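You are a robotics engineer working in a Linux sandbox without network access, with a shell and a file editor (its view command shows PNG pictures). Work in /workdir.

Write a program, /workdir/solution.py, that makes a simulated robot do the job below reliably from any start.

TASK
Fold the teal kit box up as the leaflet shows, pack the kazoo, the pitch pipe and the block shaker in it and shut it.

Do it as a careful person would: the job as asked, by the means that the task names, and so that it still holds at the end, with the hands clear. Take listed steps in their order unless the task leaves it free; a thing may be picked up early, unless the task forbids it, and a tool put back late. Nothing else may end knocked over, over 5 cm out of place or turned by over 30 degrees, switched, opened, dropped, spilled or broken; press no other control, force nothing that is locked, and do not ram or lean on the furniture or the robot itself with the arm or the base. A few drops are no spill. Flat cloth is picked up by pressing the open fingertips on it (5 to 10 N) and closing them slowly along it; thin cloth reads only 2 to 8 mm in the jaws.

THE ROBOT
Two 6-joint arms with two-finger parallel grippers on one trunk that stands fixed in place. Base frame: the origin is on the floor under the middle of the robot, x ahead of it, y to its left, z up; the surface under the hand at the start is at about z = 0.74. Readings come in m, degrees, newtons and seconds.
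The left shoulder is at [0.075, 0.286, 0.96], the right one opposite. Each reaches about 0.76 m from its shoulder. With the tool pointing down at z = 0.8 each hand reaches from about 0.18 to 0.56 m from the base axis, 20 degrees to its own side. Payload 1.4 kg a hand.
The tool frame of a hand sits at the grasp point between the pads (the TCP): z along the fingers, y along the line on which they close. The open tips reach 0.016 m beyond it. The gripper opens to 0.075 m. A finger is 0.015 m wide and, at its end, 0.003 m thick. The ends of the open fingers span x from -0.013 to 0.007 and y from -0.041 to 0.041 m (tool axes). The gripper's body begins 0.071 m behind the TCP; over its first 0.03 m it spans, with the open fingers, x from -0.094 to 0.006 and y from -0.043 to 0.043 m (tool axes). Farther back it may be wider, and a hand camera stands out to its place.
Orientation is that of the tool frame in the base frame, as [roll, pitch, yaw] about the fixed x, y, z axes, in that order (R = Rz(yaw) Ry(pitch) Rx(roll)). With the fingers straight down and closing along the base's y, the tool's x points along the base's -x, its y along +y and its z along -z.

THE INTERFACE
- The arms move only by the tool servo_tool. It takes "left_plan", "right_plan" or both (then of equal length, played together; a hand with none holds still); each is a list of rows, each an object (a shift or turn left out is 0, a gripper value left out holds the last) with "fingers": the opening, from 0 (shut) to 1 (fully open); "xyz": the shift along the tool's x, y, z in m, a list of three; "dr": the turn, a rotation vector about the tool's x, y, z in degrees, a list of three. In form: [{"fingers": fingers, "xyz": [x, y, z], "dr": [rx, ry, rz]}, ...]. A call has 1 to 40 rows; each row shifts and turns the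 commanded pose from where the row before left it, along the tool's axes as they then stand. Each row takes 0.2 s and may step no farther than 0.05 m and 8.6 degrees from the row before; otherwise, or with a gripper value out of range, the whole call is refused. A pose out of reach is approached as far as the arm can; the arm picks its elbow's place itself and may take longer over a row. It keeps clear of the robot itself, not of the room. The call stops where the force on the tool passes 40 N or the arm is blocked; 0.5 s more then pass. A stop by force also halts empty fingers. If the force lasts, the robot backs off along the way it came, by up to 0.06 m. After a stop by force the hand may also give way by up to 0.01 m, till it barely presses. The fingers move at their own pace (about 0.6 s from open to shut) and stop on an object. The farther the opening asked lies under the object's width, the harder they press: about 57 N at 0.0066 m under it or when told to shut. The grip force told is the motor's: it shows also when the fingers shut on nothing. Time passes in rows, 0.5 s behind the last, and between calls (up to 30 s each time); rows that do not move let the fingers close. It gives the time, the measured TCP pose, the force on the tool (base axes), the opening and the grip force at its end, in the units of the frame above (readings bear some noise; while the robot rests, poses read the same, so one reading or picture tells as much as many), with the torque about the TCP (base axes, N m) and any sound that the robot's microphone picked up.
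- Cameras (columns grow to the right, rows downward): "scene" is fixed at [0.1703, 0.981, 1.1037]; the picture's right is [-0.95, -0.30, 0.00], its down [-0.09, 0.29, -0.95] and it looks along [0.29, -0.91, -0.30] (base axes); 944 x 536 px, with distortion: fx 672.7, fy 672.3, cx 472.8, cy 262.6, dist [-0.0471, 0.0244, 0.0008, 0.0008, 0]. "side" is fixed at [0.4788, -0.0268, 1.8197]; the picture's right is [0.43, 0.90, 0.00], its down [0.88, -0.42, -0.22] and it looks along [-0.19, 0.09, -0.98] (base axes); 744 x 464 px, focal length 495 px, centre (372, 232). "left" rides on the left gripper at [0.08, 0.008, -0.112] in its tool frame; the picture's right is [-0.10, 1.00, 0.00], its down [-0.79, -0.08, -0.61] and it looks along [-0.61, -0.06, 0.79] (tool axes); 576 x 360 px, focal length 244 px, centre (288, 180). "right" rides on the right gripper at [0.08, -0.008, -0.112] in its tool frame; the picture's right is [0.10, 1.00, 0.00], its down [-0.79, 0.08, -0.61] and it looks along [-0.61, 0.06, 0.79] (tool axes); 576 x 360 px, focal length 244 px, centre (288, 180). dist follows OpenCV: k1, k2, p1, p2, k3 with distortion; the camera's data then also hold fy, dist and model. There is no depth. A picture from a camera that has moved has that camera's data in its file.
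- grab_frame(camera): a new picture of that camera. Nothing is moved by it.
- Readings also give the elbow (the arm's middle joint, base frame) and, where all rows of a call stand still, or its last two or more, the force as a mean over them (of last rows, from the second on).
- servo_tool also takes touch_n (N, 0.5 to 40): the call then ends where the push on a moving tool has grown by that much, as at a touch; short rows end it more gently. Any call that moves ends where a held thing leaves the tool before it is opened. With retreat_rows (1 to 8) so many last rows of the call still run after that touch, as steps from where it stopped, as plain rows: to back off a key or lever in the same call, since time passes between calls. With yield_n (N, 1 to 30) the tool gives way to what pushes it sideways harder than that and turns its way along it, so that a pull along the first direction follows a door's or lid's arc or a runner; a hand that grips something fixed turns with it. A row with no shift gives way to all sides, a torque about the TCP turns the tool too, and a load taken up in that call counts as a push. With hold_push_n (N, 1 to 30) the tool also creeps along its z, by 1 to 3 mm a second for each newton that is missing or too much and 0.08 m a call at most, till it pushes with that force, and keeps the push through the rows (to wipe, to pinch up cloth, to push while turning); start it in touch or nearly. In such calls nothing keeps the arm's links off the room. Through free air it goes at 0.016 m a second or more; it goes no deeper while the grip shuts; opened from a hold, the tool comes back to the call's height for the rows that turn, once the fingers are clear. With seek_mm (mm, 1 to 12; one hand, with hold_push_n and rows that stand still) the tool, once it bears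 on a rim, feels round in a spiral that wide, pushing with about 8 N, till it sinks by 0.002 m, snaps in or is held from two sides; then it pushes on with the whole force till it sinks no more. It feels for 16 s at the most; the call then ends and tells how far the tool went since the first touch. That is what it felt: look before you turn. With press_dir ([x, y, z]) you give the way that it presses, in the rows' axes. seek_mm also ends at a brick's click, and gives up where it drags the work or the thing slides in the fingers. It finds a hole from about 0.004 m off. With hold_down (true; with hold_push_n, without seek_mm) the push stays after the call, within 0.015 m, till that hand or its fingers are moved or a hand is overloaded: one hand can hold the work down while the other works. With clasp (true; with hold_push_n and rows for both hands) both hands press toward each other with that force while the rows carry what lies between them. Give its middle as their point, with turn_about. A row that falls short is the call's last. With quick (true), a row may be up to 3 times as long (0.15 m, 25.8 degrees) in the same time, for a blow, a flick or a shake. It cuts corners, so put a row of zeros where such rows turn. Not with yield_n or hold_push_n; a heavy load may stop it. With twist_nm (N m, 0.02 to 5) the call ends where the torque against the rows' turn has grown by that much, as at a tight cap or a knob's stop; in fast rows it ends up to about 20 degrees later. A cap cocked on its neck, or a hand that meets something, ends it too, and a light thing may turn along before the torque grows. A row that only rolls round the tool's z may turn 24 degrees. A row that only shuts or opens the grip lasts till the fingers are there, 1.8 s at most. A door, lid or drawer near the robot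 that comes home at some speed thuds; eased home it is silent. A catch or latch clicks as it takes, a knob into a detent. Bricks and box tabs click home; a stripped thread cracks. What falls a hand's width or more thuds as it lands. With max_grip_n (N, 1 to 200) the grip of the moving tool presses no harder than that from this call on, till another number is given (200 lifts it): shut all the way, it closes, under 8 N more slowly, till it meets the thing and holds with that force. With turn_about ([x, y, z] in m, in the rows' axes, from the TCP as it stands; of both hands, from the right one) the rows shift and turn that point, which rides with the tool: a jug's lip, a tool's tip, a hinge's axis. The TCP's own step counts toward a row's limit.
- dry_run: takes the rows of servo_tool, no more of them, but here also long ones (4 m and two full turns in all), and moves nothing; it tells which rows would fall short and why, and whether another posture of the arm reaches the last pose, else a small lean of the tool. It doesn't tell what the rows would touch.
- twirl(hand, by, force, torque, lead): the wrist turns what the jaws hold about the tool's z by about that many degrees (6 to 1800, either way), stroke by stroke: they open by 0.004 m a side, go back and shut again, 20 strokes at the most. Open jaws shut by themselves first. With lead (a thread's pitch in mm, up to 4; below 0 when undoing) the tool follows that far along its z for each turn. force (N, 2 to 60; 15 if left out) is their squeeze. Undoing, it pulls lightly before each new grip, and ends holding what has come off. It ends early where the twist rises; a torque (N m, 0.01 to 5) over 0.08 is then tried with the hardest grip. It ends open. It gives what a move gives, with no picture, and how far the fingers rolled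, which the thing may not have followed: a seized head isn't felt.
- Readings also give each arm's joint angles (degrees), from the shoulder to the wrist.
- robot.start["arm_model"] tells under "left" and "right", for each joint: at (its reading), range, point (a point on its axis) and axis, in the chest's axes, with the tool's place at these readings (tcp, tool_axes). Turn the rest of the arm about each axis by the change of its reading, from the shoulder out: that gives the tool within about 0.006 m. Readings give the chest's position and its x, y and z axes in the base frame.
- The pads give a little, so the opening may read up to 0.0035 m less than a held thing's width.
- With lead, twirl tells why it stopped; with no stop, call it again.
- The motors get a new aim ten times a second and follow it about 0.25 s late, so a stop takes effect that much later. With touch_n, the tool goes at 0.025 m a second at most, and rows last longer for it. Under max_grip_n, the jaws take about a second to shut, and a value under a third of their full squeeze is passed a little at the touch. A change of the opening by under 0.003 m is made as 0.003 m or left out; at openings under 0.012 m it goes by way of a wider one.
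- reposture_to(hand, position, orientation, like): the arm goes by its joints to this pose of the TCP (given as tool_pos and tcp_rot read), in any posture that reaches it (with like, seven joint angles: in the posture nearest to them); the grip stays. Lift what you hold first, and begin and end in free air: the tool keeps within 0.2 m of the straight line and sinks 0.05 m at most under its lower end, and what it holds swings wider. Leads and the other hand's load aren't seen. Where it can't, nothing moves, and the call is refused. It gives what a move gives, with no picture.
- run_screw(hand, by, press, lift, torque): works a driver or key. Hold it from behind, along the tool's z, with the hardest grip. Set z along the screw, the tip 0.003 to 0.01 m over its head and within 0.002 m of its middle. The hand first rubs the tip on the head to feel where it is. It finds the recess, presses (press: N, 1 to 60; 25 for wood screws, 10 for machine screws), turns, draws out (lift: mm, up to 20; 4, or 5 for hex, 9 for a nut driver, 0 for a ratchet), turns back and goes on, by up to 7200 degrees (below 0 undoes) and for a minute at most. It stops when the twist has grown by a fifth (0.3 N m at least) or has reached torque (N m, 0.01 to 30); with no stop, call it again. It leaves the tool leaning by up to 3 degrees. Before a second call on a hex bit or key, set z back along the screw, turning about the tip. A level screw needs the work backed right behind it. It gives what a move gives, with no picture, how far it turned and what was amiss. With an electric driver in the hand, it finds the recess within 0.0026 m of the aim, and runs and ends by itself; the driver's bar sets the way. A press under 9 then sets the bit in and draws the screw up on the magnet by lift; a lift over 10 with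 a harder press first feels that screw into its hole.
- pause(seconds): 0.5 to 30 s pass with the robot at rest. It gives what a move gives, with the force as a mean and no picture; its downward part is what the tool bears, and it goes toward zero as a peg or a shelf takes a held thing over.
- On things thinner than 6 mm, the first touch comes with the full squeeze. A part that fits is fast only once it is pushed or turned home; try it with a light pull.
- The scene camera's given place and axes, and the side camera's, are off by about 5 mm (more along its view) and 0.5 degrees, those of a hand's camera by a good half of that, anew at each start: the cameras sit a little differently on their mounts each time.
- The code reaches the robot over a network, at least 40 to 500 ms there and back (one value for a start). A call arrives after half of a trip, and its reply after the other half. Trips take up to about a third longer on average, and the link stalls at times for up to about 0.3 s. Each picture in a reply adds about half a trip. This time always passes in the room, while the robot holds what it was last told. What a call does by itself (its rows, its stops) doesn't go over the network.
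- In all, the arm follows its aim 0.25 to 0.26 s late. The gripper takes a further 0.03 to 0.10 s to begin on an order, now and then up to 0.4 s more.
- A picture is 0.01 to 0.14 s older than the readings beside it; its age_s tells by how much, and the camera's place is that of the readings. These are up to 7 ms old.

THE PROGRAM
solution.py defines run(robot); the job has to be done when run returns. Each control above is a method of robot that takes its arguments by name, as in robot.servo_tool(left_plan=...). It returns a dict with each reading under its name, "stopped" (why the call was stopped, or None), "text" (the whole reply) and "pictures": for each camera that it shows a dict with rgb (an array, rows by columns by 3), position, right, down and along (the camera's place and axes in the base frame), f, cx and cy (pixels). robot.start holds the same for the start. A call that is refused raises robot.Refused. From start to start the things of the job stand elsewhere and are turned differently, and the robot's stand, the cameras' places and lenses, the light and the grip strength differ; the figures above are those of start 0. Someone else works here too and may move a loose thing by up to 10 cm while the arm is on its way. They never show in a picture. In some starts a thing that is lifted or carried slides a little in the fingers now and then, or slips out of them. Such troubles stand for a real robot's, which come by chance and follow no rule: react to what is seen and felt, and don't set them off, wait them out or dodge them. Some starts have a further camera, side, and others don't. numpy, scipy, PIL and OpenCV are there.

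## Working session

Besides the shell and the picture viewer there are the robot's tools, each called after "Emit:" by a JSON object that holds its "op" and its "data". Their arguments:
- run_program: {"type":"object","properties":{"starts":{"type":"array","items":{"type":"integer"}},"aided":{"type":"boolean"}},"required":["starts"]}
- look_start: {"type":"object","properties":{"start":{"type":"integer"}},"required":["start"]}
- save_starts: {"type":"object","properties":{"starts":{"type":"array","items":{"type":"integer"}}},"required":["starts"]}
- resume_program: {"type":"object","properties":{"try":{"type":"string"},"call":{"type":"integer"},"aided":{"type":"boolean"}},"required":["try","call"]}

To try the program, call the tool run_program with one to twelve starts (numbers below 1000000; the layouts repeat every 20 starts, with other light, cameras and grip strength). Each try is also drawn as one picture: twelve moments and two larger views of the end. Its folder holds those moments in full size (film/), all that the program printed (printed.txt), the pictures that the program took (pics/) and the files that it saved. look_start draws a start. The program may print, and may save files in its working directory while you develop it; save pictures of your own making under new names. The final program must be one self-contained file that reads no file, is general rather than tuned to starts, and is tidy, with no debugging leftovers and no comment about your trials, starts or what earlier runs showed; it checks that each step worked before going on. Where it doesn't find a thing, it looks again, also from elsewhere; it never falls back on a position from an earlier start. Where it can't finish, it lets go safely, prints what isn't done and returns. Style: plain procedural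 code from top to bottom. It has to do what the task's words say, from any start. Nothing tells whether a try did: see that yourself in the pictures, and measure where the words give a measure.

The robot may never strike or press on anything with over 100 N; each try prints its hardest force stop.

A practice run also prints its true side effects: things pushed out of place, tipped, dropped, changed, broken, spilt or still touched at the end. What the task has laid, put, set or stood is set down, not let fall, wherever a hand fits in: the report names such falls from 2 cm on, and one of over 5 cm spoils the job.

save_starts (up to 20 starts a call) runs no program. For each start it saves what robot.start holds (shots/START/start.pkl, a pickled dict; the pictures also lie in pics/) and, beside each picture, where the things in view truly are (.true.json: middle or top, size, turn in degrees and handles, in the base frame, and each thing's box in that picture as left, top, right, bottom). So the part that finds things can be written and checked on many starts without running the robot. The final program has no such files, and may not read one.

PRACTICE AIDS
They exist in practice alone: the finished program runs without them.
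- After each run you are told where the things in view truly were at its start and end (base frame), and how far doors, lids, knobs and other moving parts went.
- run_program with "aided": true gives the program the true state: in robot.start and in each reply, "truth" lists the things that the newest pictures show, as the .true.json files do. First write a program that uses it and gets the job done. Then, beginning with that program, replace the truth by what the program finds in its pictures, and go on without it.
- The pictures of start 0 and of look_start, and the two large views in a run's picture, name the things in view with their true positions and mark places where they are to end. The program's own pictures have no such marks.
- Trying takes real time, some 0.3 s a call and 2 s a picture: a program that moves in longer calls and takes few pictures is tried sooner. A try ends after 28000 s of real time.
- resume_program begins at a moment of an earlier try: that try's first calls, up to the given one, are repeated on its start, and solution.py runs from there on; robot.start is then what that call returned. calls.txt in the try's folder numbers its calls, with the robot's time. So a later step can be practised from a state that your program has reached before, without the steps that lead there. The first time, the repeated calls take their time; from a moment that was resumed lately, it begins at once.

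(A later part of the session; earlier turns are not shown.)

View /workdir/my/scenes0.png

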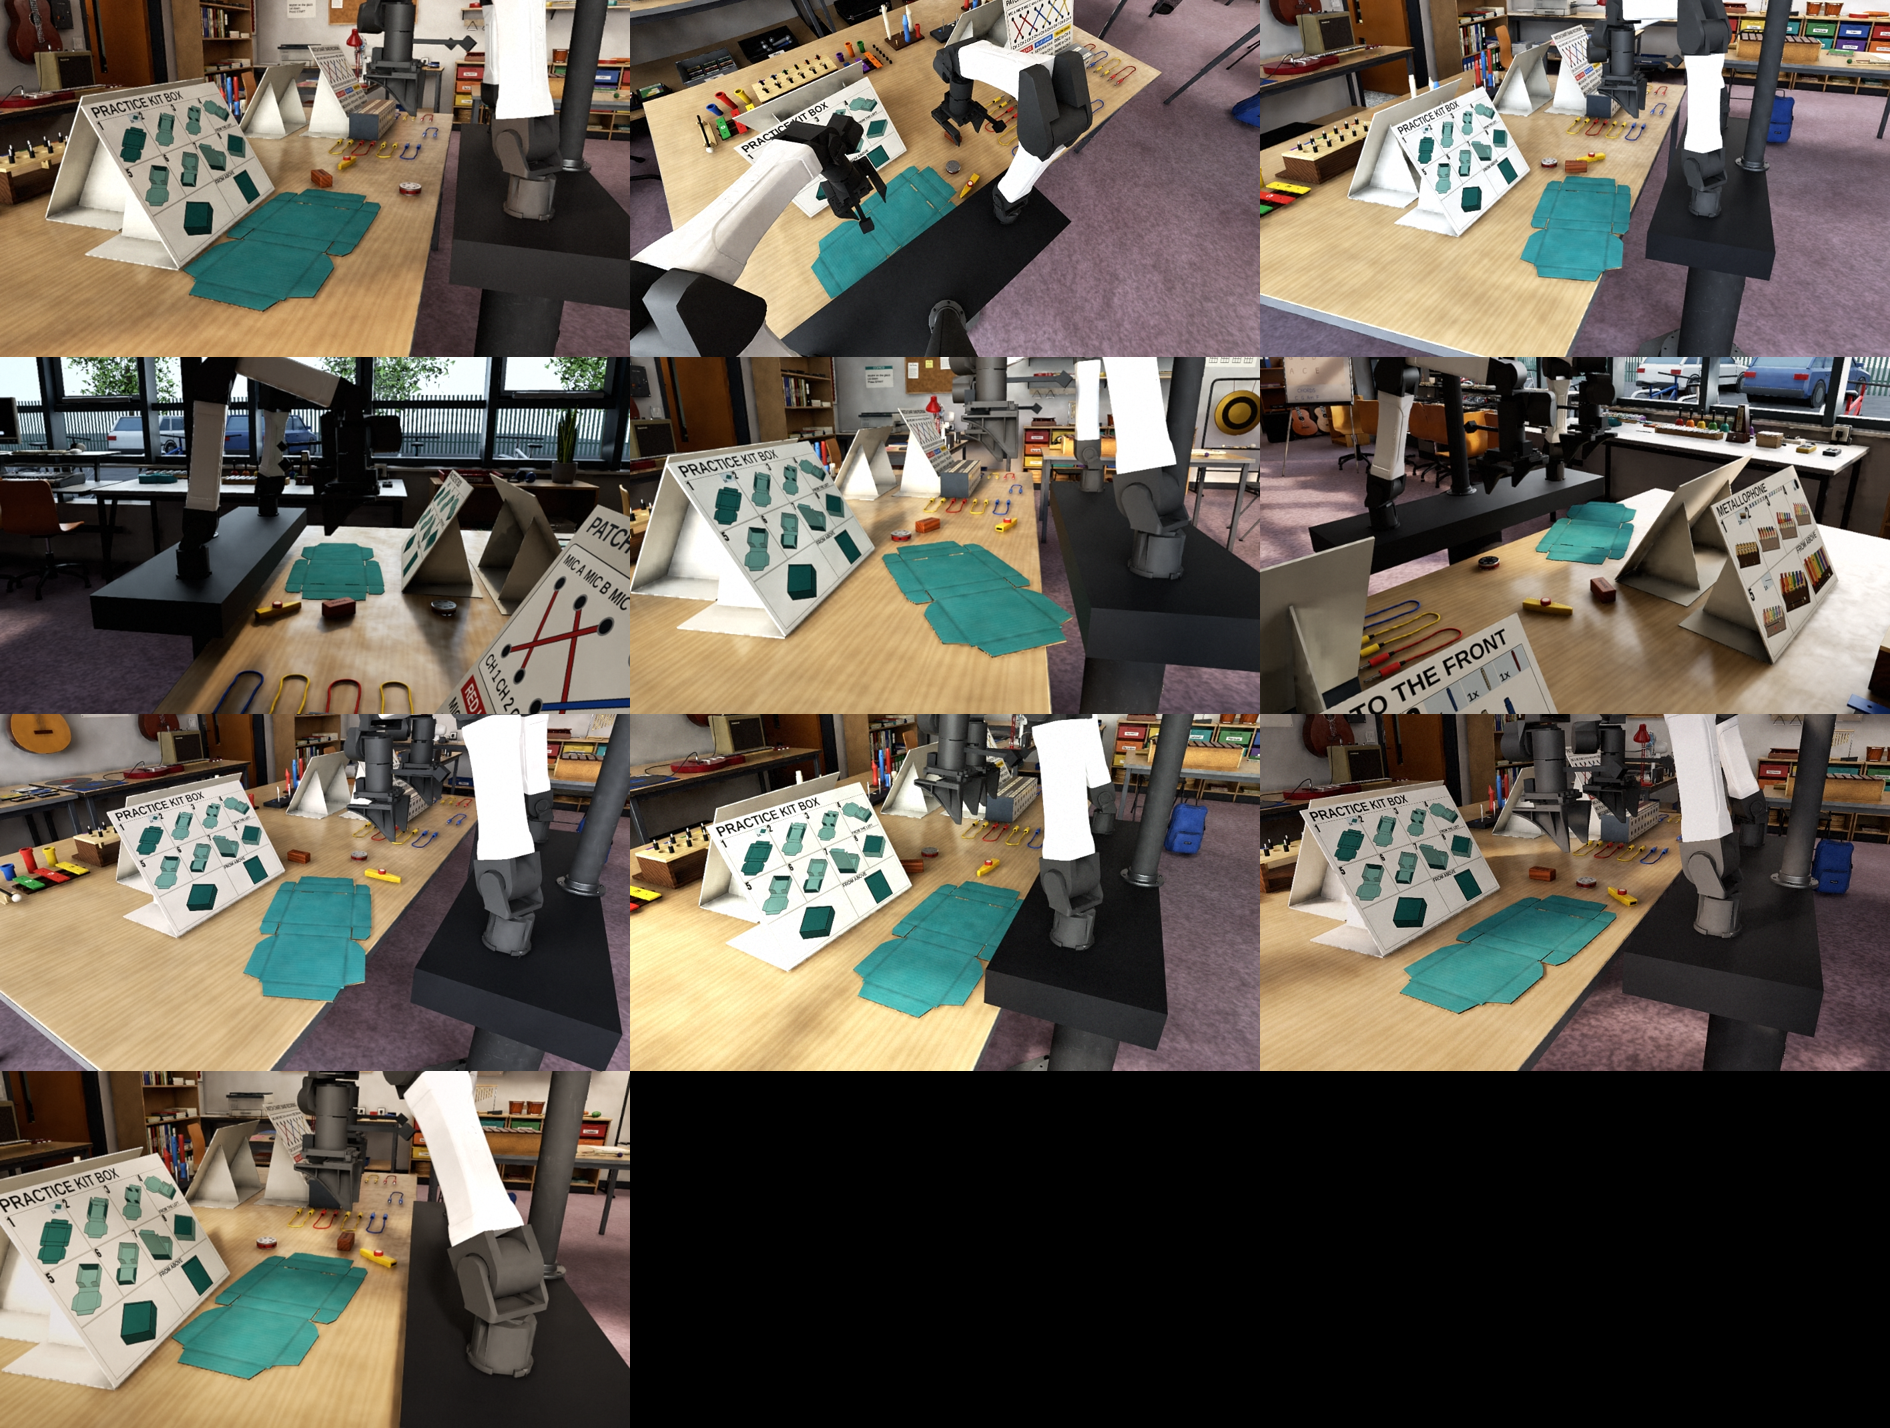

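View /workdir/my/scenes1.png

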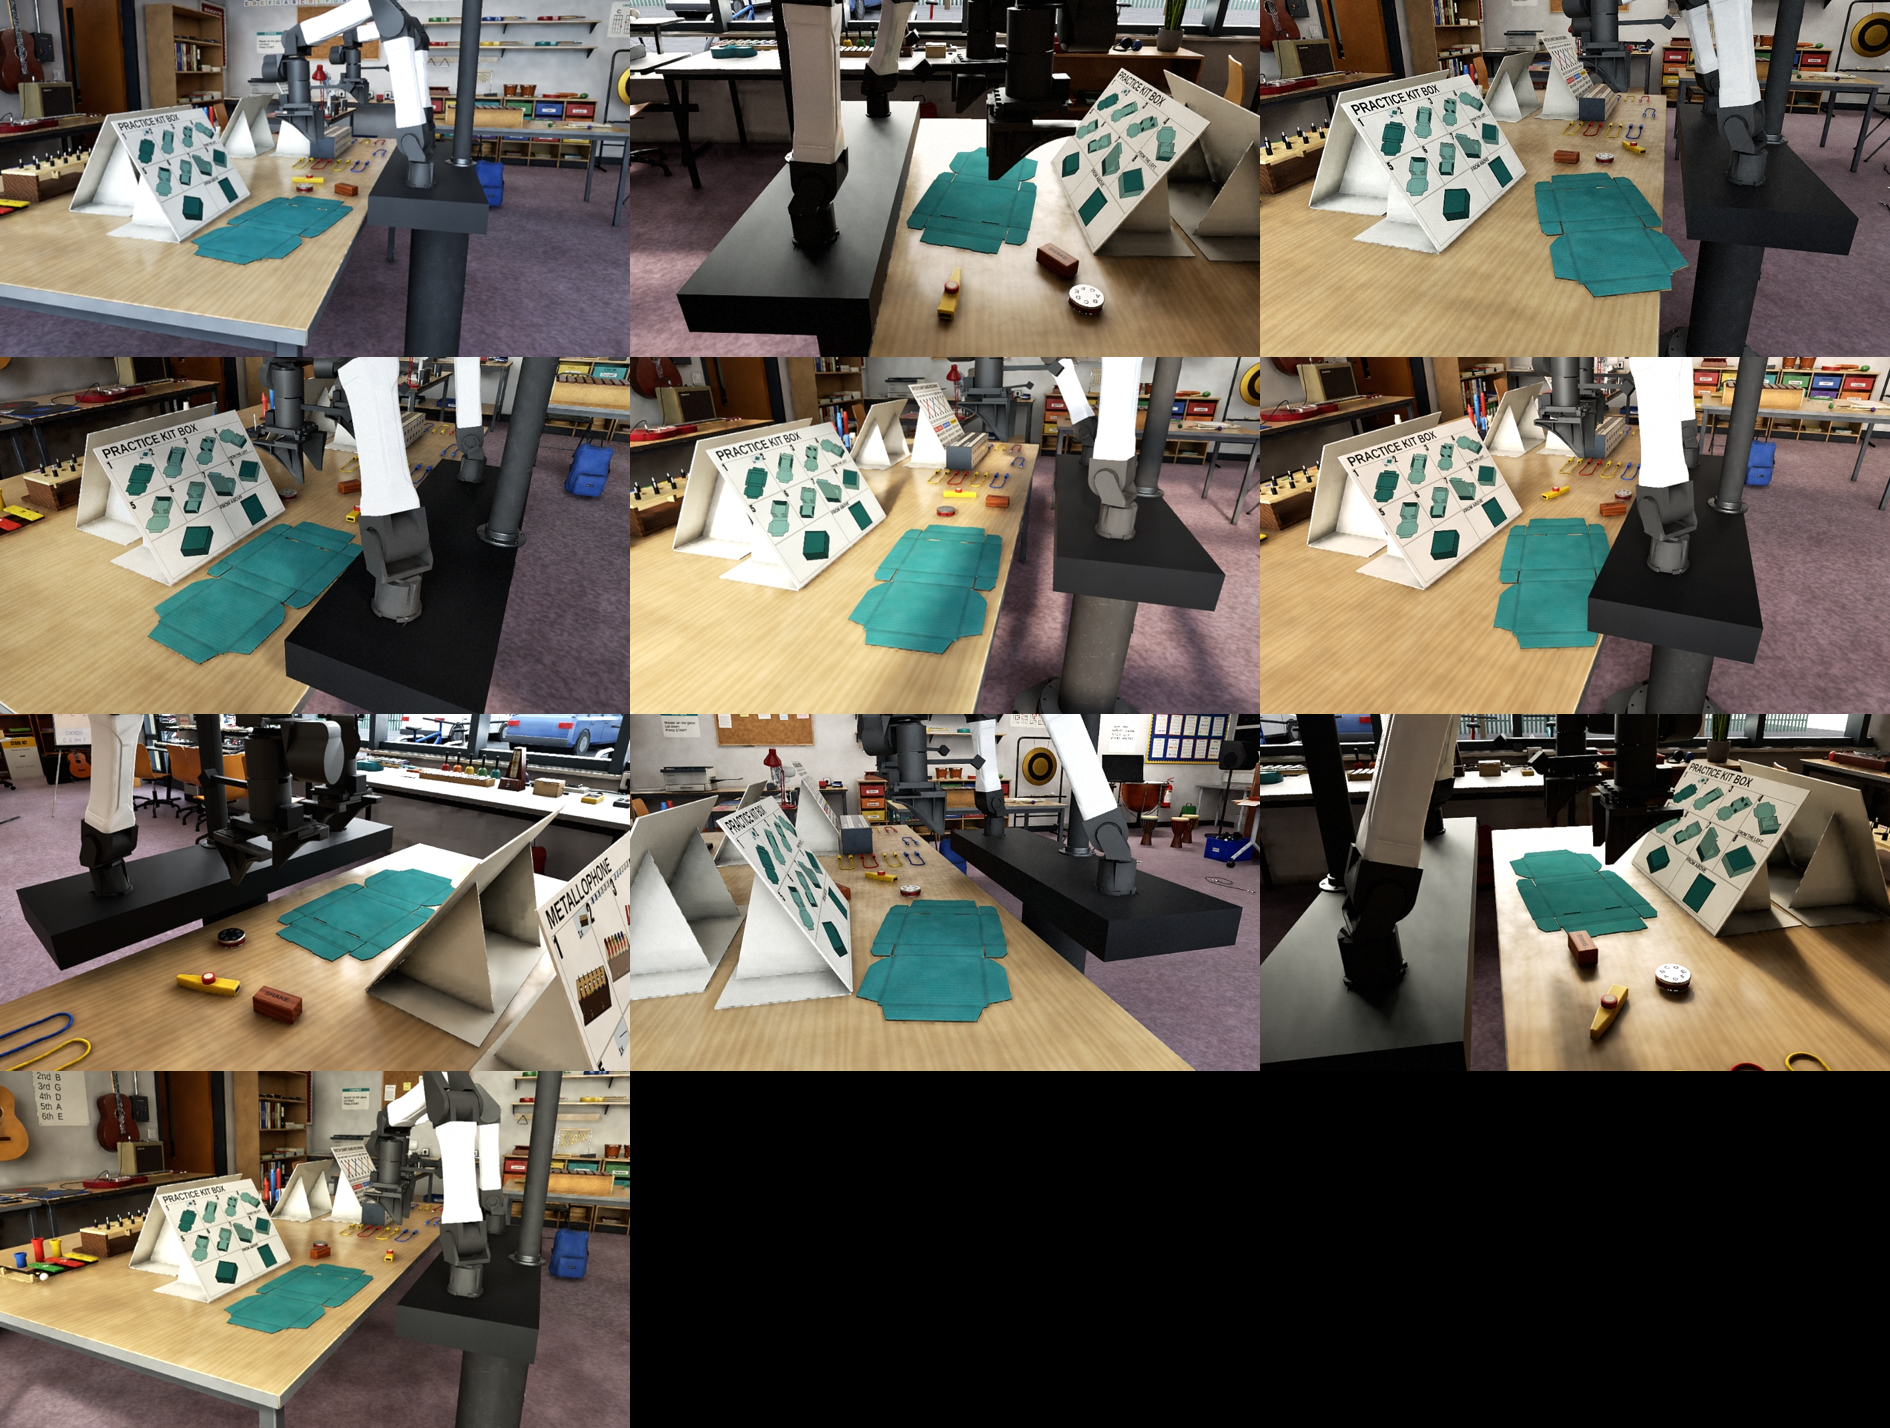

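```bash
cd /workdir; python3 - <<'E'
from PIL import Image
im=Image.open('shots/9/pics/000_scene.png'); print(im.size)
im=im.crop((0,90,340,460)).resize((340*4,370*4),Image.LANCZOS); im.save('my/leaf.png')
for s in range(20):
    print(s,[ (c,Image.open(f'shots/{s}/pics/000_{c}.png').size) for c in ['scene','side','left','right']])
E
cat > tab2.py <<'E'
import json,glob,pickle,numpy as np
# part geometry in box frame
acc={}
for s in range(20):
    th={}
    for f in glob.glob(f'shots/{s}/pics/*.true.json'):
        for t in json.load(open(f))['things']:
            th[t['name']]=t
    b=th['teal kit box'];c=np.array(b['centre']);
    # yaw from pivots
    y=np.radians(b['yaw'])
    R=np.array([[np.cos(y),-np.sin(y),0],[np.sin(y),np.cos(y),0],[0,0,1]])
    for n,t in th.items():
        if n.startswith('teal') and 'pivot' in t:
            d=acc.setdefault(n,{'c':[],'p':[],'h':[],'a':[],'so':t['shut_open']})
            d['c'].append(R.T@(np.array(t['centre'])-c));d['p'].append(R.T@(np.array(t['pivot'])-c));d['a'].append(R.T@np.array(t['axis']))
            if 'handles' in t:d['h'].append(R.T@(np.array(t['handles'][0])-c))
    if 'leaflet' in th: print(s,th['leaflet'])
np.set_printoptions(precision=4,suppress=True)
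for n,d in sorted(acc.items()):
    print(n,len(d['c']),'c',np.mean(d['c'],0),'p',np.mean(d['p'],0),'a',np.mean(d['a'],0).round(2),'h',np.mean(d['h'],0) if d['h'] else None,d['so'])
E
python3 tab2.py
```

```text
(944, 536)
0 [('scene', (944, 536)), ('side', (744, 464)), ('left', (576, 360)), ('right', (576, 360))]
1 [('scene', (944, 536)), ('side', (744, 464)), ('left', (576, 360)), ('right', (576, 360))]
2 [('scene', (944, 536)), ('side', (744, 464)), ('left', (576, 360)), ('right', (576, 360))]
3 [('scene', (944, 536)), ('side', (744, 464)), ('left', (576, 360)), ('right', (576, 360))]
4 [('scene', (944, 536)), ('side', (744, 464)), ('left', (576, 360)), ('right', (576, 360))]
5 [('scene', (944, 536)), ('side', (744, 464)), ('left', (576, 360)), ('right', (576, 360))]
6 [('scene', (944, 536)), ('side', (744, 464)), ('left', (576, 360)), ('right', (576, 360))]
7 [('scene', (944, 536)), ('side', (744, 464)), ('left', (576, 360)), ('right', (576, 360))]
8 [('scene', (944, 536)), ('side', (744, 464)), ('left', (576, 360)), ('right', (576, 360))]
9 [('scene', (944, 536)), ('side', (744, 464)), ('left', (576, 360)), ('right', (576, 360))]
10 [('scene', (944, 536)), ('side', (744, 464)), ('left', (576, 360)), ('right', (576, 360))]
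11 [('scene', (944, 536)), ('side', (744, 464)), ('left', (576, 360)), ('right', (576, 360))]
12 [('scene', (944, 536)), ('side', (744, 464)), ('left', (576, 360)), ('right', (576, 360))]
13 [('scene', (944, 536)), ('side', (744, 464)), ('left', (576, 360)), ('right', (576, 360))]
14 [('scene', (944, 536)), ('side', (744, 464)), ('left', (576, 360)), ('right', (576, 360))]
15 [('scene', (944, 536)), ('side', (744, 464)), ('left', (576, 360)), ('right', (576, 360))]
16 [('scene', (944, 536)), ('side', (744, 464)), ('left', (576, 360)), ('right', (576, 360))]
17 [('scene', (944, 536)), ('side', (744, 464)), ('left', (576, 360)), ('right', (576, 360))]
18 [('scene', (944, 536)), ('side', (744, 464)), ('left', (576, 360)), ('right', (576, 360))]
19 [('scene', (944, 536)), ('side', (744, 464)), ('left', (576, 360)), ('right', (576, 360))]
13 {'name': 'leaflet', 'centre': [0.61, 0.089, 0.873], 'size': [0.42, 0.193, 0.265], 'yaw': -91.0, 'tilt': 0, 'foot_top_z': [0.74, 1.005], 'box': [164, 187, 477, 360]}
16 {'name': 'leaflet', 'centre': [0.566, 0.144, 0.873], 'size': [0.42, 0.193, 0.265], 'yaw': -85.0, 'tilt': 0, 'foot_top_z': [0.74, 1.005], 'box': [228, 171, 548, 360]}
17 {'name': 'leaflet', 'centre': [0.611, 0.128, 0.873], 'size': [0.42, 0.193, 0.265], 'yaw': -91.0, 'tilt': 0, 'foot_top_z': [0.74, 1.005], 'box': [225, 181, 513, 360]}
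teal kit box back wall 19 c [-0.0002  0.1092  0.    ] p [-0.      0.0865  0.    ] a [1. 0. 0.] h None [90.0, 0.0]
teal kit box front wall 19 c [ 0.0003 -0.1093  0.    ] p [ 0.0004 -0.0867  0.    ] a [-1. -0.  0.] h None [90.0, 0.0]
teal kit box inner wall 19 c [ 0.0004 -0.1608  0.    ] p [ 0.0004 -0.1384  0.    ] a [-1. -0.  0.] h [ 0.0005 -0.1748  0.    ] [90.0, 0.0]
teal kit box left back ear 19 c [-0.1041  0.1084  0.    ] p [-0.1047  0.0829  0.    ] a [1. 0. 0.] h [-0.095   0.1274  0.    ] [90.0, 0.0]
teal kit box left front ear 20 c [-0.1037 -0.112   0.    ] p [-0.1045 -0.0834  0.    ] a [-1. -0.  0.] h [-0.0945 -0.1343  0.    ] [90.0, 0.0]
teal kit box left lid wing 9 c [-0.0944  0.2162  0.    ] p [-0.0771  0.2135  0.    ] a [-0.  1.  0.] h [-0.1061  0.2263  0.    ] [90.0, 0.0]
teal kit box left side 20 c [-0.1041 -0.0002  0.    ] p [-0.0814 -0.0002  0.    ] a [-0.  1.  0.] h None [90.0, 0.0]
teal kit box lid 9 c [-0.0007  0.2134  0.    ] p [-0.0005  0.1316  0.    ] a [1. 0. 0.] h None [90.0, 0.0]
teal kit box right back ear 13 c [0.1039 0.1087 0.    ] p [0.1047 0.0836 0.    ] a [1. 0. 0.] h [0.0996 0.128  0.    ] [90.0, 0.0]
teal kit box right front ear 15 c [ 0.1043 -0.1117  0.    ] p [ 0.105 -0.083  0.   ] a [-1. -0.  0.] h [ 0.1   -0.134  0.   ] [90.0, 0.0]
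teal kit box right side 17 c [0.1042 0.     0.    ] p [ 0.0816 -0.0001  0.    ] a [ 0. -1.  0.] h None [90.0, 0.0]
teal kit box wall top 18 c [ 0.0003 -0.1352  0.    ] p [ 0.0003 -0.1317  0.    ] a [-1. -0.  0.] h None [90.0, 0.0]
```

View /workdir/my/leaf.png

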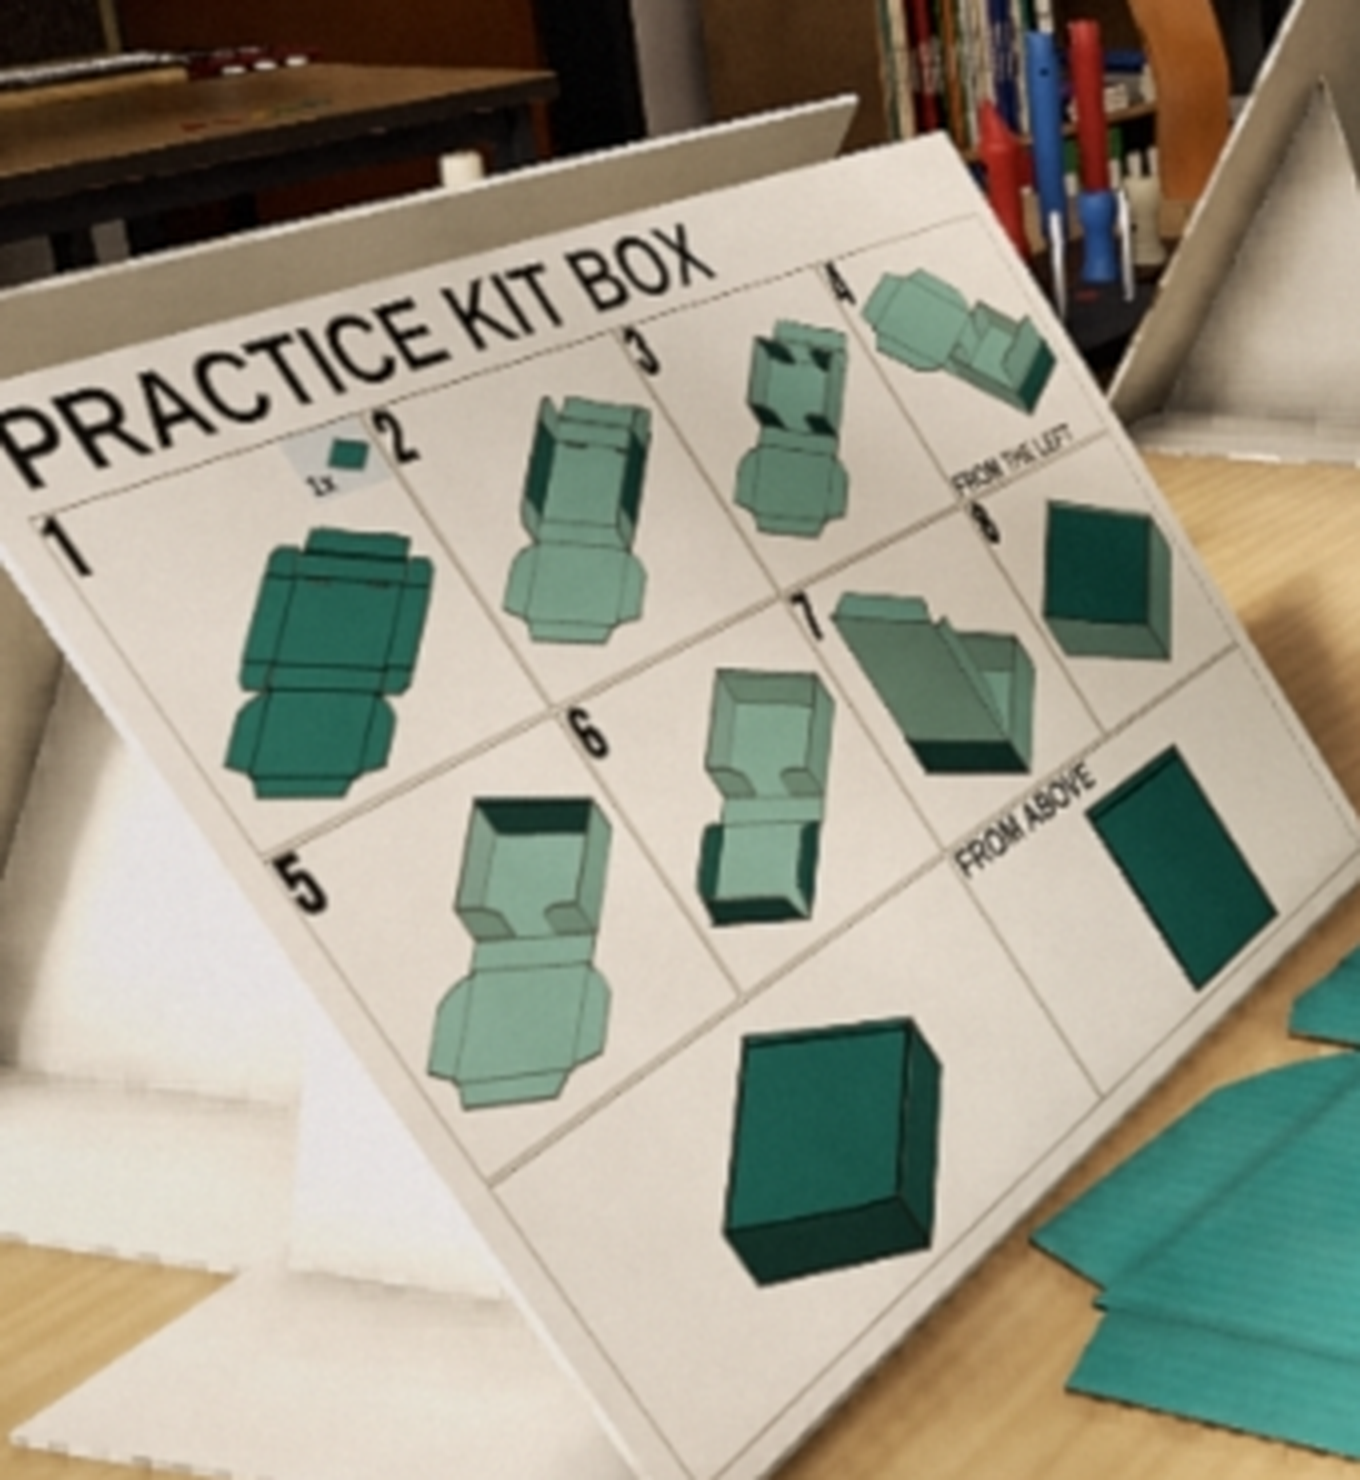

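```bash
cd /workdir; cat > solution.py <<'E'
import numpy as np, pickle, time, os
from scipy.spatial.transform import Rotation as Rot
def pose(r,h):
    return np.array(r[h+'_tool_pos']), Rot.from_euler('xyz',r[h+'_tcp_rot'],degrees=True).as_matrix()
def rows(p0,R0,p1,R1,f=None,step=0.04,ang=7):
    rv=Rot.from_matrix(R0.T@R1).as_rotvec()
    n=int(max(1,np.ceil(np.linalg.norm(p1-p0)/step),np.ceil(np.degrees(np.linalg.norm(rv))/ang)))
    out=[];R=R0
    for i in range(n):
        d={'xyz':(R.T@(p1-p0)/n).tolist(),'dr':np.degrees(rv/n).tolist()}
        if f is not None:d['fingers']=f
        out.append(d);R=R@Rot.from_rotvec(rv/n).as_matrix()
    return out
def ori(yaw,tilt=0,roll=0):
    D=np.diag([-1.,1,-1])
    return Rot.from_euler('z',yaw,degrees=True).as_matrix()@Rot.from_euler('y',-tilt,degrees=True).as_matrix()@Rot.from_euler('x',roll,degrees=True).as_matrix()@D
def run(robot):
    print(os.getcwd(),os.listdir('.'))
    print([m for m in dir(robot) if not m.startswith('_')])
    r=robot.start
    print(r.get('truth'))
    p,R=pose(r,'left')
    log=[]
    for (q,Q,f) in [([0.35,0.16,0.95],ori(0),1),([0.35,0.16,0.95],ori(0),0),([0.45,0.16,0.9],ori(0,40),0),([0.40,0.16,0.88],ori(0,0),0),([0.45,0.16,0.88],ori(-90,0),0),([0.45,0.25,0.88],ori(0,-20),1)]:
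        q=np.array(q);t=time.time()
        pl=rows(p,R,q,Q,f)
        print(robot.dry_run(left_plan=pl))
        r=robot.servo_tool(left_plan=pl)
        print('cmd',q,Rot.from_matrix(Q).as_euler('xyz',degrees=True),time.time()-t,list(r['pictures']),list(r))
        print(r['text'])
        p,R=q,Q
        g=robot.grab_frame(camera='left');print(list(g),g['text'],time.time()-t)
        log.append((r,g))
    for i in range(3):
        r=robot.servo_tool(left_plan=[{}]);print(r['left_tool_pos'],r['left_tcp_rot'])
    pickle.dump(log,open('log.pkl','wb'))
E
```

```text
(no output)
```

Emit:
{"op": "run_program", "data": {"starts": [0], "aided": true}}

```text
start 0: the program ran to its end; ended at 19 s after 21 calls; force stops 0; side effects: none; picture: runs/002_start0/film.png
truly, at the start (base frame, m): teal kit box middle [0.45, 0.16, 0.741], turned -3.0 degrees; kazoo middle [0.48, -0.272, 0.753], turned -97.0 degrees; teal kit box inside top [0.45, 0.161, 0.743], turned -3.0 degrees; pitch pipe middle [0.27, -0.079, 0.749], turned 146.0 degrees; block shaker middle [0.498, -0.082, 0.755], turned 129.0 degrees; teal kit box left front ear middle [0.341, 0.053, 0.741], turned to -0.0 degrees (shut 90.0, open 0.0); teal kit box left side middle [0.346, 0.164, 0.741], turned to 0.0 degrees (shut 90.0, open 0.0); teal kit box front wall middle [0.445, 0.051, 0.741], turned to -0.0 degrees (shut 90.0, open 0.0); teal kit box wall top middle [0.444, 0.025, 0.741], turned to -0.0 degrees (shut 90.0, open 0.0); teal kit box inner wall middle [0.442, -0.001, 0.741], turned to 0.0 degrees (shut 90.0, open 0.0); teal kit box left back ear middle [0.351, 0.273, 0.741], turned to 0.0 degrees (shut 90.0, open 0.0); teal kit box back wall middle [0.455, 0.269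, 0.741], turned to -0.0 degrees (shut 90.0, open 0.0); teal kit box right front ear middle [0.549, 0.043, 0.741], turned to -0.0 degrees (shut 90.0, open 0.0); blue patch lead middle [0.315, -0.457, 0.743]; teal kit box right side middle [0.554, 0.155, 0.741], turned to 0.0 degrees (shut 90.0, open 0.0); yellow patch lead middle [0.395, -0.457, 0.743]
truly, at the end (base frame, m): teal kit box middle [0.45, 0.16, 0.741], turned -3.0 degrees; kazoo middle [0.48, -0.272, 0.753], turned -97.0 degrees; teal kit box inside top [0.45, 0.161, 0.743], turned -3.0 degrees; pitch pipe middle [0.27, -0.079, 0.749], turned 146.0 degrees; block shaker middle [0.498, -0.082, 0.755], turned 129.0 degrees; teal kit box back wall middle [0.455, 0.269, 0.741], turned to -0.0 degrees (shut 90.0, open 0.0); teal kit box left side middle [0.346, 0.164, 0.741], turned to 0.0 degrees (shut 90.0, open 0.0); teal kit box right side middle [0.554, 0.155, 0.741], turned to 0.0 degrees (shut 90.0, open 0.0); teal kit box left back ear middle [0.351, 0.273, 0.741], turned to 0.0 degrees (shut 90.0, open 0.0); teal kit box right back ear middle [0.558, 0.264, 0.741], turned to 0.0 degrees (shut 90.0, open 0.0); teal kit box front wall middle [0.445, 0.051, 0.741], turned to -0.0 degrees (shut 90.0, open 0.0); teal kit box lid middle [0.459, 0.373, 0.741], turned to 0.0 degrees (shut 90.0, open 0.0); leaflet middle [0.682, 0.221, 0.873], turned -89.0 degrees; teal kit box wall top middle [0.444, 0.025, 0.741], turned to -0.0 degrees (shut 90.0, open 0.0); teal kit box left lid wing middle [0.365, 0.38, 0.741], turned to 0.0 degrees (shut 90.0, open 0.0); teal kit box right lid wing middle [0.554, 0.371, 0.741], turned to 0.0 degrees (shut 90.0, open 0.0)
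truly, parts that move: teal kit box left front ear turns from 90 (shut) to 0 (open) degrees: -0 at the start, -0 to -0 on the way, -0 at the end; teal kit box left side turns from 90 (shut) to 0 (open) degrees: 0 at the start, 0 to 0 on the way, 0 at the end; teal kit box front wall turns from 90 (shut) to 0 (open) degrees: -0 at the start, -0 to -0 on the way, -0 at the end; teal kit box wall top turns from 90 (shut) to 0 (open) degrees: -0 at the start, -0 to -0 on the way, -0 at the end; teal kit box inner wall turns from 90 (shut) to 0 (open) degrees: 0 at the start, 0 to 0 on the way, 0 at the end; teal kit box left back ear turns from 90 (shut) to 0 (open) degrees: 0 at the start, 0 to 0 on the way, 0 at the end; teal kit box back wall turns from 90 (shut) to 0 (open) degrees: -0 at the start, -0 to -0 on the way, -0 at the end; teal kit box right front ear turns from 90 (shut) to 0 (open) degrees: -0 at the start, -0 to -0 on the way, -0 at the end
[90.0, 0.0]}, {'name': 'teal kit box right back ear', 'centre': [0.558, 0.264, 0.741], 'handles': [[0.555, 0.283, 0.741]], 'moves': 'turns', 'axis': [1.0, -0.05, 0.0], 'pivot': [0.558, 0.238, 0.741], 'now': 0.0, 'shut_open': [90.0, 0.0]}, {'name': 'teal kit box left back ear', 'centre': [0.351, 0.273, 0.741], 'handles': [[0.361, 0.292, 0.741]], 'moves': 'turns', 'axis': [1.0, -0.05, 0.0], 'pivot': [0.349, 0.248, 0.741], 'now': 0.0, 'shut_open': [90.0, 0.0]}, {'name': 'teal kit box inner wall', 'centre': [0.442, -0.001, 0.741], 'handles': [[0.442, -0.015, 0.741]], 'moves': 'turns', 'axis': [-1.0, 0.05, 0.0], 'pivot': [0.443, 0.021, 0.741], 'now': 0.0, 'shut_open': [90.0, 0.0]}, {'name': 'leaflet', 'centre': [0.682, 0.221, 0.873], 'size': [0.42, 0.193, 0.265], 'yaw': -89.0, 'tilt': 0, 'foot_top_z': [0.74, 1.005]}], 'pictures':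 {}}
cmd [0.45 0.25 0.88] [180. -20. 180.] 1.8246378898620605 [] ['stopped', 'text', 'time', 'left_tool_pos', 'left_tcp_rot', 'left_force', 'left_ft_torque', 'left_finger_gap', 'left_grasp_force', 'left_joint angles', 'left_elbow', 'left hand out of reach, approached as far as the arm can', 'right_tool_pos', 'right_tcp_rot', 'right_force', 'right_ft_torque', 'right_finger_gap', 'right_grasp_force', 'right_joint angles', 'right_elbow', "left joints allow a turn about the tool's z of", 'chest position', 'chest axes', 'truth', 'pictures']
time: 15.3
left_tool_pos: [0.4496, 0.2153, 0.8819]
left_tcp_rot: [-176.3, -11.5, 143.4]
left_force: [-5.4, 2.6, 0.4]
left_ft_torque: [0.02, -0.03, -0.02]
left_finger_gap: 0.0749
left_grasp_force: 0.1
left_joint angles: [14.9, 55.0, 0.0, 49.6, 87.5, 90.8, -21.2]
left_elbow: [0.288, 0.2389, 1.1119]
left hand out of reach, approached as far as the arm can: row 9 (row 9: joint 4 at its end (1 is at the shoulder); short by 0.003 m and 3.0 degrees)
right_tool_pos: [0.2949, -0.1567, 0.9732]
right_tcp_rot: [179.6, 0.0, -180.0]
right_force: [0.2, -0.7, -0.8]
right_ft_torque: [0.01, 0.0, -0.01]
right_finger_gap: 0.0749
right_grasp_force: 0.0
right_joint angles: [27.0, 8.8, 0.0, 96.6, 74.3, 89.6, 27.0]
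right_elbow: [0.114, -0.2721, 1.221]
left joints allow a turn about the tool's z of: [100.0, -140.0]
chest position: [0.0, 0.0002, 0.9601]
chest axes: [[1.0, 0.0, 0.0], [0.0, 1.0, 0.0], [0.0, 0.0, 1.0]]
['stopped', 'text', 'taken', 'truth', 'pictures'] taken 2.306960105895996
[0.4497, 0.2155, 0.8819] [-176.3, -11.5, 143.4]
[0.4497, 0.2155, 0.8819] [-176.3, -11.5, 143.4]
[0.4497, 0.2155, 0.8819] [-176.3, -11.5, 143.4]
```

```bash
cd /workdir; ls -R runs/002_start0 | head -60; cat runs/002_start0/calls.txt | cut -c1-200; cut -c1-330 runs/002_start0/printed.txt | grep -v -e '^right_' -e '^chest' -e elbow -e grasp_force
```

```text
runs/002_start0:
calls.txt
film
film.png
log.pkl
pics
printed.txt
solution.py

runs/002_start0/film:
00_0s.png
01_0s.png
02_6s.png
03_6s.png
04_6s.png
05_12s.png
06_12s.png
07_18s.png
08_18s.png
09_18s.png
10_19s.png
11_19s.png

runs/002_start0/pics:
000_left.json
000_left.png
000_right.json
000_right.png
000_scene.json
000_scene.png
000_side.json
000_side.png
003_left.json
003_left.png
006_left.json
006_left.png
010_left.json
010_left.png
013_left.json
013_left.png
017_left.json
017_left.png
020_left.json
020_left.png
1 0.1 s dry_run
2 1.7 s servo_tool
3 1.9 s grab_frame
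4 2.2 s dry_run
5 3.5 s servo_tool
6 3.7 s grab_frame
7 4.0 s dry_run
8 6.0 s servo_tool
9 6.3 s grab_frame
10 6.6 s dry_run
11 8.5 s servo_tool
12 8.7 s grab_frame
13 9.0 s dry_run
14 12.3 s servo_tool
15 12.5 s grab_frame
16 12.8 s dry_run
17 15.3 s servo_tool
18 15.6 s grab_frame
19 16.6 s servo_tool
20 17.5 s servo_tool
21 18.5 s servo_tool
/workdir/runs/002_start0 ['.link', 'solution.py', 'printed.txt', 'pics']
['Refused', 'start']
[{'name': 'teal kit box', 'centre': [0.45, 0.16, 0.741], 'size': [0.163, 0.173, 0.003], 'yaw': -3.0, 'tilt': 0, 'foot_top_z': [0.74, 0.743]}, {'name': 'kazoo', 'centre': [0.48, -0.272, 0.753], 'size': [0.11, 0.026, 0.026], 'yaw': -97.0, 'tilt': 0, 'foot_top_z': [0.74, 0.766]}, {'name': 'teal kit box inside', 'top': [0.45, 0.161,
{'stopped': None, 'text': 'every row is in reach', 'every row is in reach': '', 'truth': [{'name': 'teal kit box', 'centre': [0.45, 0.16, 0.741], 'size': [0.163, 0.173, 0.003], 'yaw': -3.0, 'tilt': 0, 'foot_top_z': [0.74, 0.743]}, {'name': 'kazoo', 'centre': [0.48, -0.272, 0.753], 'size': [0.11, 0.026, 0.026], 'yaw': -97.0, 'til
time: 1.7
left_tool_pos: [0.3437, 0.1601, 0.9503]
left_tcp_rot: [179.8, -0.8, -179.8]
left_force: [-5.0, 0.7, -1.7]
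left_ft_torque: [0.01, -0.01, 0.08]
left_finger_gap: 0.0749
left_joint angles: [23.1, 19.5, 0.0, 88.5, 72.7, 89.9, 23.2]
left joints allow a turn about the tool's z of: [150.0, -90.0]
['stopped', 'text', 'taken', 'truth', 'pictures'] taken 1.5742969512939453
{'stopped': None, 'text': 'every row is in reach', 'every row is in reach': '', 'truth': [{'name': 'teal kit box', 'centre': [0.45, 0.16, 0.741], 'size': [0.163, 0.173, 0.003], 'yaw': -3.0, 'tilt': 0, 'foot_top_z': [0.74, 0.743]}, {'name': 'kazoo', 'centre': [0.48, -0.272, 0.753], 'size': [0.11, 0.026, 0.026], 'yaw': -97.0, 'til
time: 3.5
left_tool_pos: [0.3454, 0.1604, 0.9499]
left_tcp_rot: [179.9, -0.5, -179.9]
left_force: [-1.5, 1.1, -0.8]
left_mean force: [-2.46, 0.86, -0.85]
left_ft_torque: [0.01, 0.01, -0.01]
left_finger_gap: 0.0
left_joint angles: [22.9, 19.5, 0.0, 88.6, 72.5, 89.9, 23.0]
left joints allow a turn about the tool's z of: [150.0, -90.0]
['stopped', 'text', 'taken', 'truth', 'pictures'] taken 1.5547614097595215
{'stopped': None, 'text': 'every row is in reach', 'every row is in reach': '', 'truth': [{'name': 'teal kit box', 'centre': [0.45, 0.16, 0.741], 'size': [0.163, 0.173, 0.003], 'yaw': -3.0, 'tilt': 0, 'foot_top_z': [0.74, 0.743]}, {'name': 'kazoo', 'centre': [0.48, -0.272, 0.753], 'size': [0.11, 0.026, 0.026], 'yaw': -97.0, 'til
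time: 6.0
left_tool_pos: [0.4511, 0.1615, 0.8982]
left_tcp_rot: [-179.7, 39.3, -179.8]
left_force: [4.3, -3.0, 0.0]
left_ft_torque: [-0.02, 0.09, 0.01]
left_finger_gap: 0.0
left_joint angles: [23.3, 11.8, 0.0, 116.5, 14.7, 104.3, 18.5]
left joints allow a turn about the tool's z of: [140.0, -100.0]
['stopped', 'text', 'taken', 'truth', 'pictures'] taken 2.2664897441864014
{'stopped': None, 'text': 'every row is in reach', 'every row is in reach': '', 'truth': [{'name': 'teal kit box', 'centre': [0.45, 0.16, 0.741], 'size': [0.163, 0.173, 0.003], 'yaw': -3.0, 'tilt': 0, 'foot_top_z': [0.74, 0.743]}, {'name': 'kazoo', 'centre': [0.48, -0.272, 0.753], 'size': [0.11, 0.026, 0.026], 'yaw': -97.0, 'til
time: 8.5
left_tool_pos: [0.398, 0.1609, 0.8817]
left_tcp_rot: [179.6, 0.4, -179.9]
left_force: [-4.2, 1.0, -1.0]
left_ft_torque: [0.02, -0.08, 0.0]
left_finger_gap: 0.0
left_joint angles: [20.2, 32.2, 0.0, 85.5, 62.0, 90.5, 20.3]
left joints allow a turn about the tool's z of: [140.0, -100.0]
['stopped', 'text', 'taken', 'truth', 'pictures'] taken 1.857292652130127
{'stopped': None, 'text': 'every row is in reach', 'every row is in reach': '', 'truth': [{'name': 'teal kit box', 'centre': [0.45, 0.16, 0.741], 'size': [0.163, 0.173, 0.003], 'yaw': -3.0, 'tilt': 0, 'foot_top_z': [0.74, 0.743]}, {'name': 'kazoo', 'centre': [0.48, -0.272, 0.753], 'size': [0.11, 0.026, 0.026], 'yaw': -97.0, 'til
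time: 12.3
left_tool_pos: [0.4516, 0.1605, 0.8818]
left_tcp_rot: [179.6, -0.2, 90.6]
left_force: [0.8, -0.1, 0.5]
left_ft_torque: [0.03, 0.04, 0.03]
left_finger_gap: 0.0
left_joint angles: [25.2, 38.4, 0.0, 75.7, 65.7, 90.3, -64.1]
left joints allow a turn about the tool's z of: [50.0, -190.0]
['stopped', 'text', 'taken', 'truth', 'pictures'] taken 2.954547166824341
{'stopped': None, 'text': 'left hand would fall short: row 9, 10, 11, 12, 13, 14 (row 9: joint 4 at its end (1 is at the shoulder); short by 0.003 m and 3.0 degrees; no clear posture reaches the last pose from here; it does with the tool turned by [10.0, -11.0, -4.0] degrees about the base axes)', 'left hand would fall short': '
time: 15.3
left_tool_pos: [0.4496, 0.2153, 0.8819]
left_tcp_rot: [-176.3, -11.5, 143.4]
left_force: [-5.4, 2.6, 0.4]
left_ft_torque: [0.02, -0.03, -0.02]
left_finger_gap: 0.0749
left_joint angles: [14.9, 55.0, 0.0, 49.6, 87.5, 90.8, -21.2]
left hand out of reach, approached as far as the arm can: row 9 (row 9: joint 4 at its end (1 is at the shoulder); short by 0.003 m and 3.0 degrees)
left joints allow a turn about the tool's z of: [100.0, -140.0]
['stopped', 'text', 'taken', 'truth', 'pictures'] taken 2.306960105895996
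[0.4497, 0.2155, 0.8819] [-176.3, -11.5, 143.4]
[0.4497, 0.2155, 0.8819] [-176.3, -11.5, 143.4]
[0.4497, 0.2155, 0.8819] [-176.3, -11.5, 143.4]
```

View /workdir/runs/002_start0/film.png

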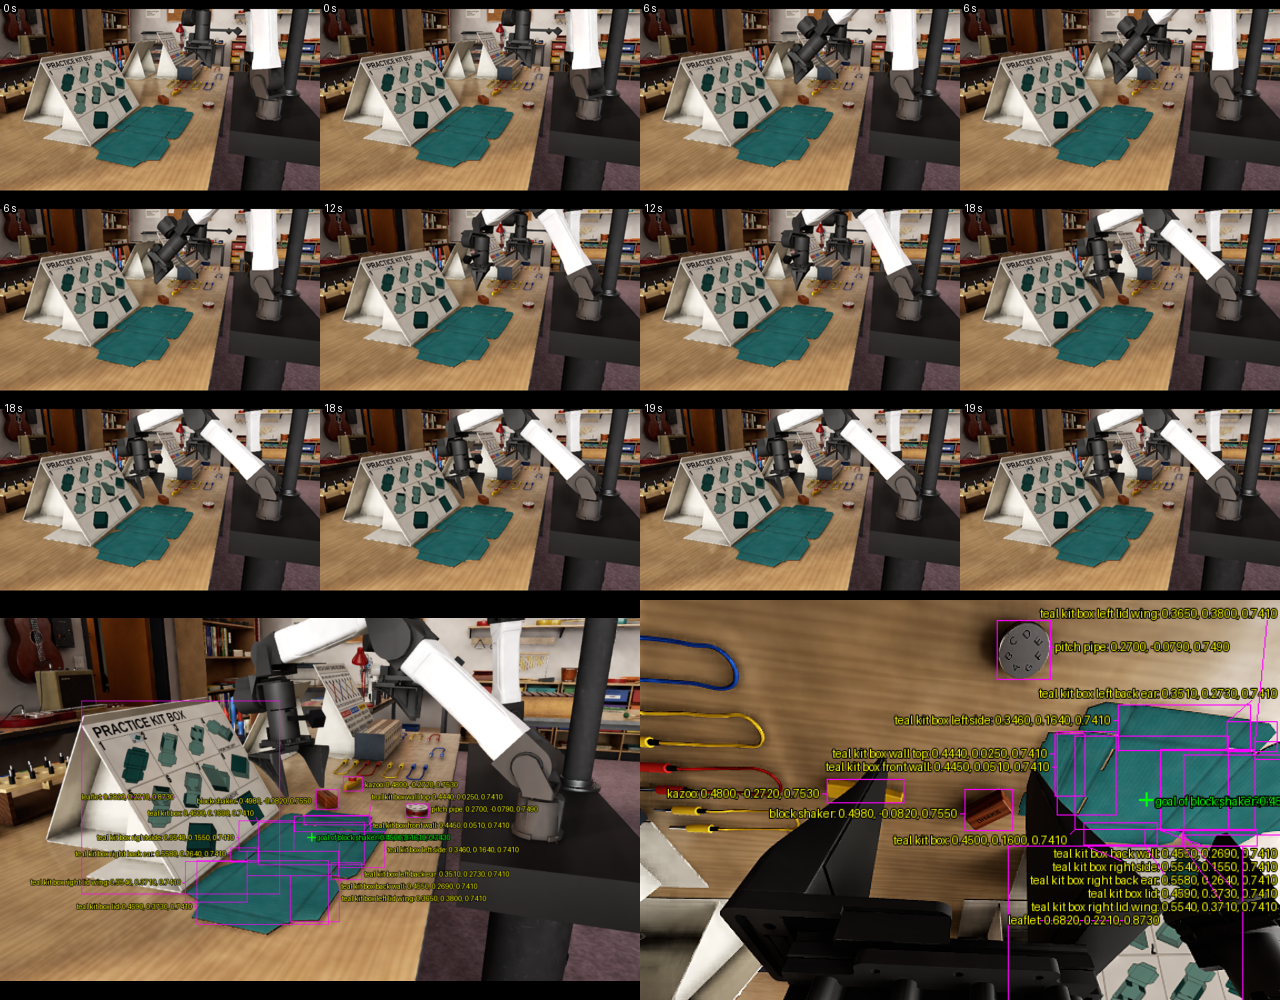

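```bash
cd /workdir; cat > mont.py <<'E'
import sys,glob
from PIL import Image,ImageDraw
def mont(files,out,cols=3,w=576,crop=None):
    ims=[]
    for f in files:
        im=Image.open(f).convert('RGB')
        if crop: im=im.crop(crop)
        im=im.resize((w,int(im.height*w/im.width)),Image.LANCZOS)
        ImageDraw.Draw(im).text((3,3),f.split('/')[-1],fill=(255,255,0))
        ims.append(im)
    h=max(i.height for i in ims)
    W=Image.new('RGB',(w*cols,h*((len(ims)+cols-1)//cols)))
    for k,i in enumerate(ims):W.paste(i,((k%cols)*w,(k//cols)*h))
    W.save(out)
if __name__=='__main__':
    a=sys.argv[1:];crop=None
    if a[0].startswith('crop='):crop=tuple(map(int,a.pop(0)[5:].split(',')))
    mont(a[2:],'/workdir/my/m.png',int(a[0]),int(a[1]),crop)
E
python3 mont.py 2 864 runs/002_start0/pics/0{03,06,10,13,17,20}_left.png
```

```text
(no output)
```

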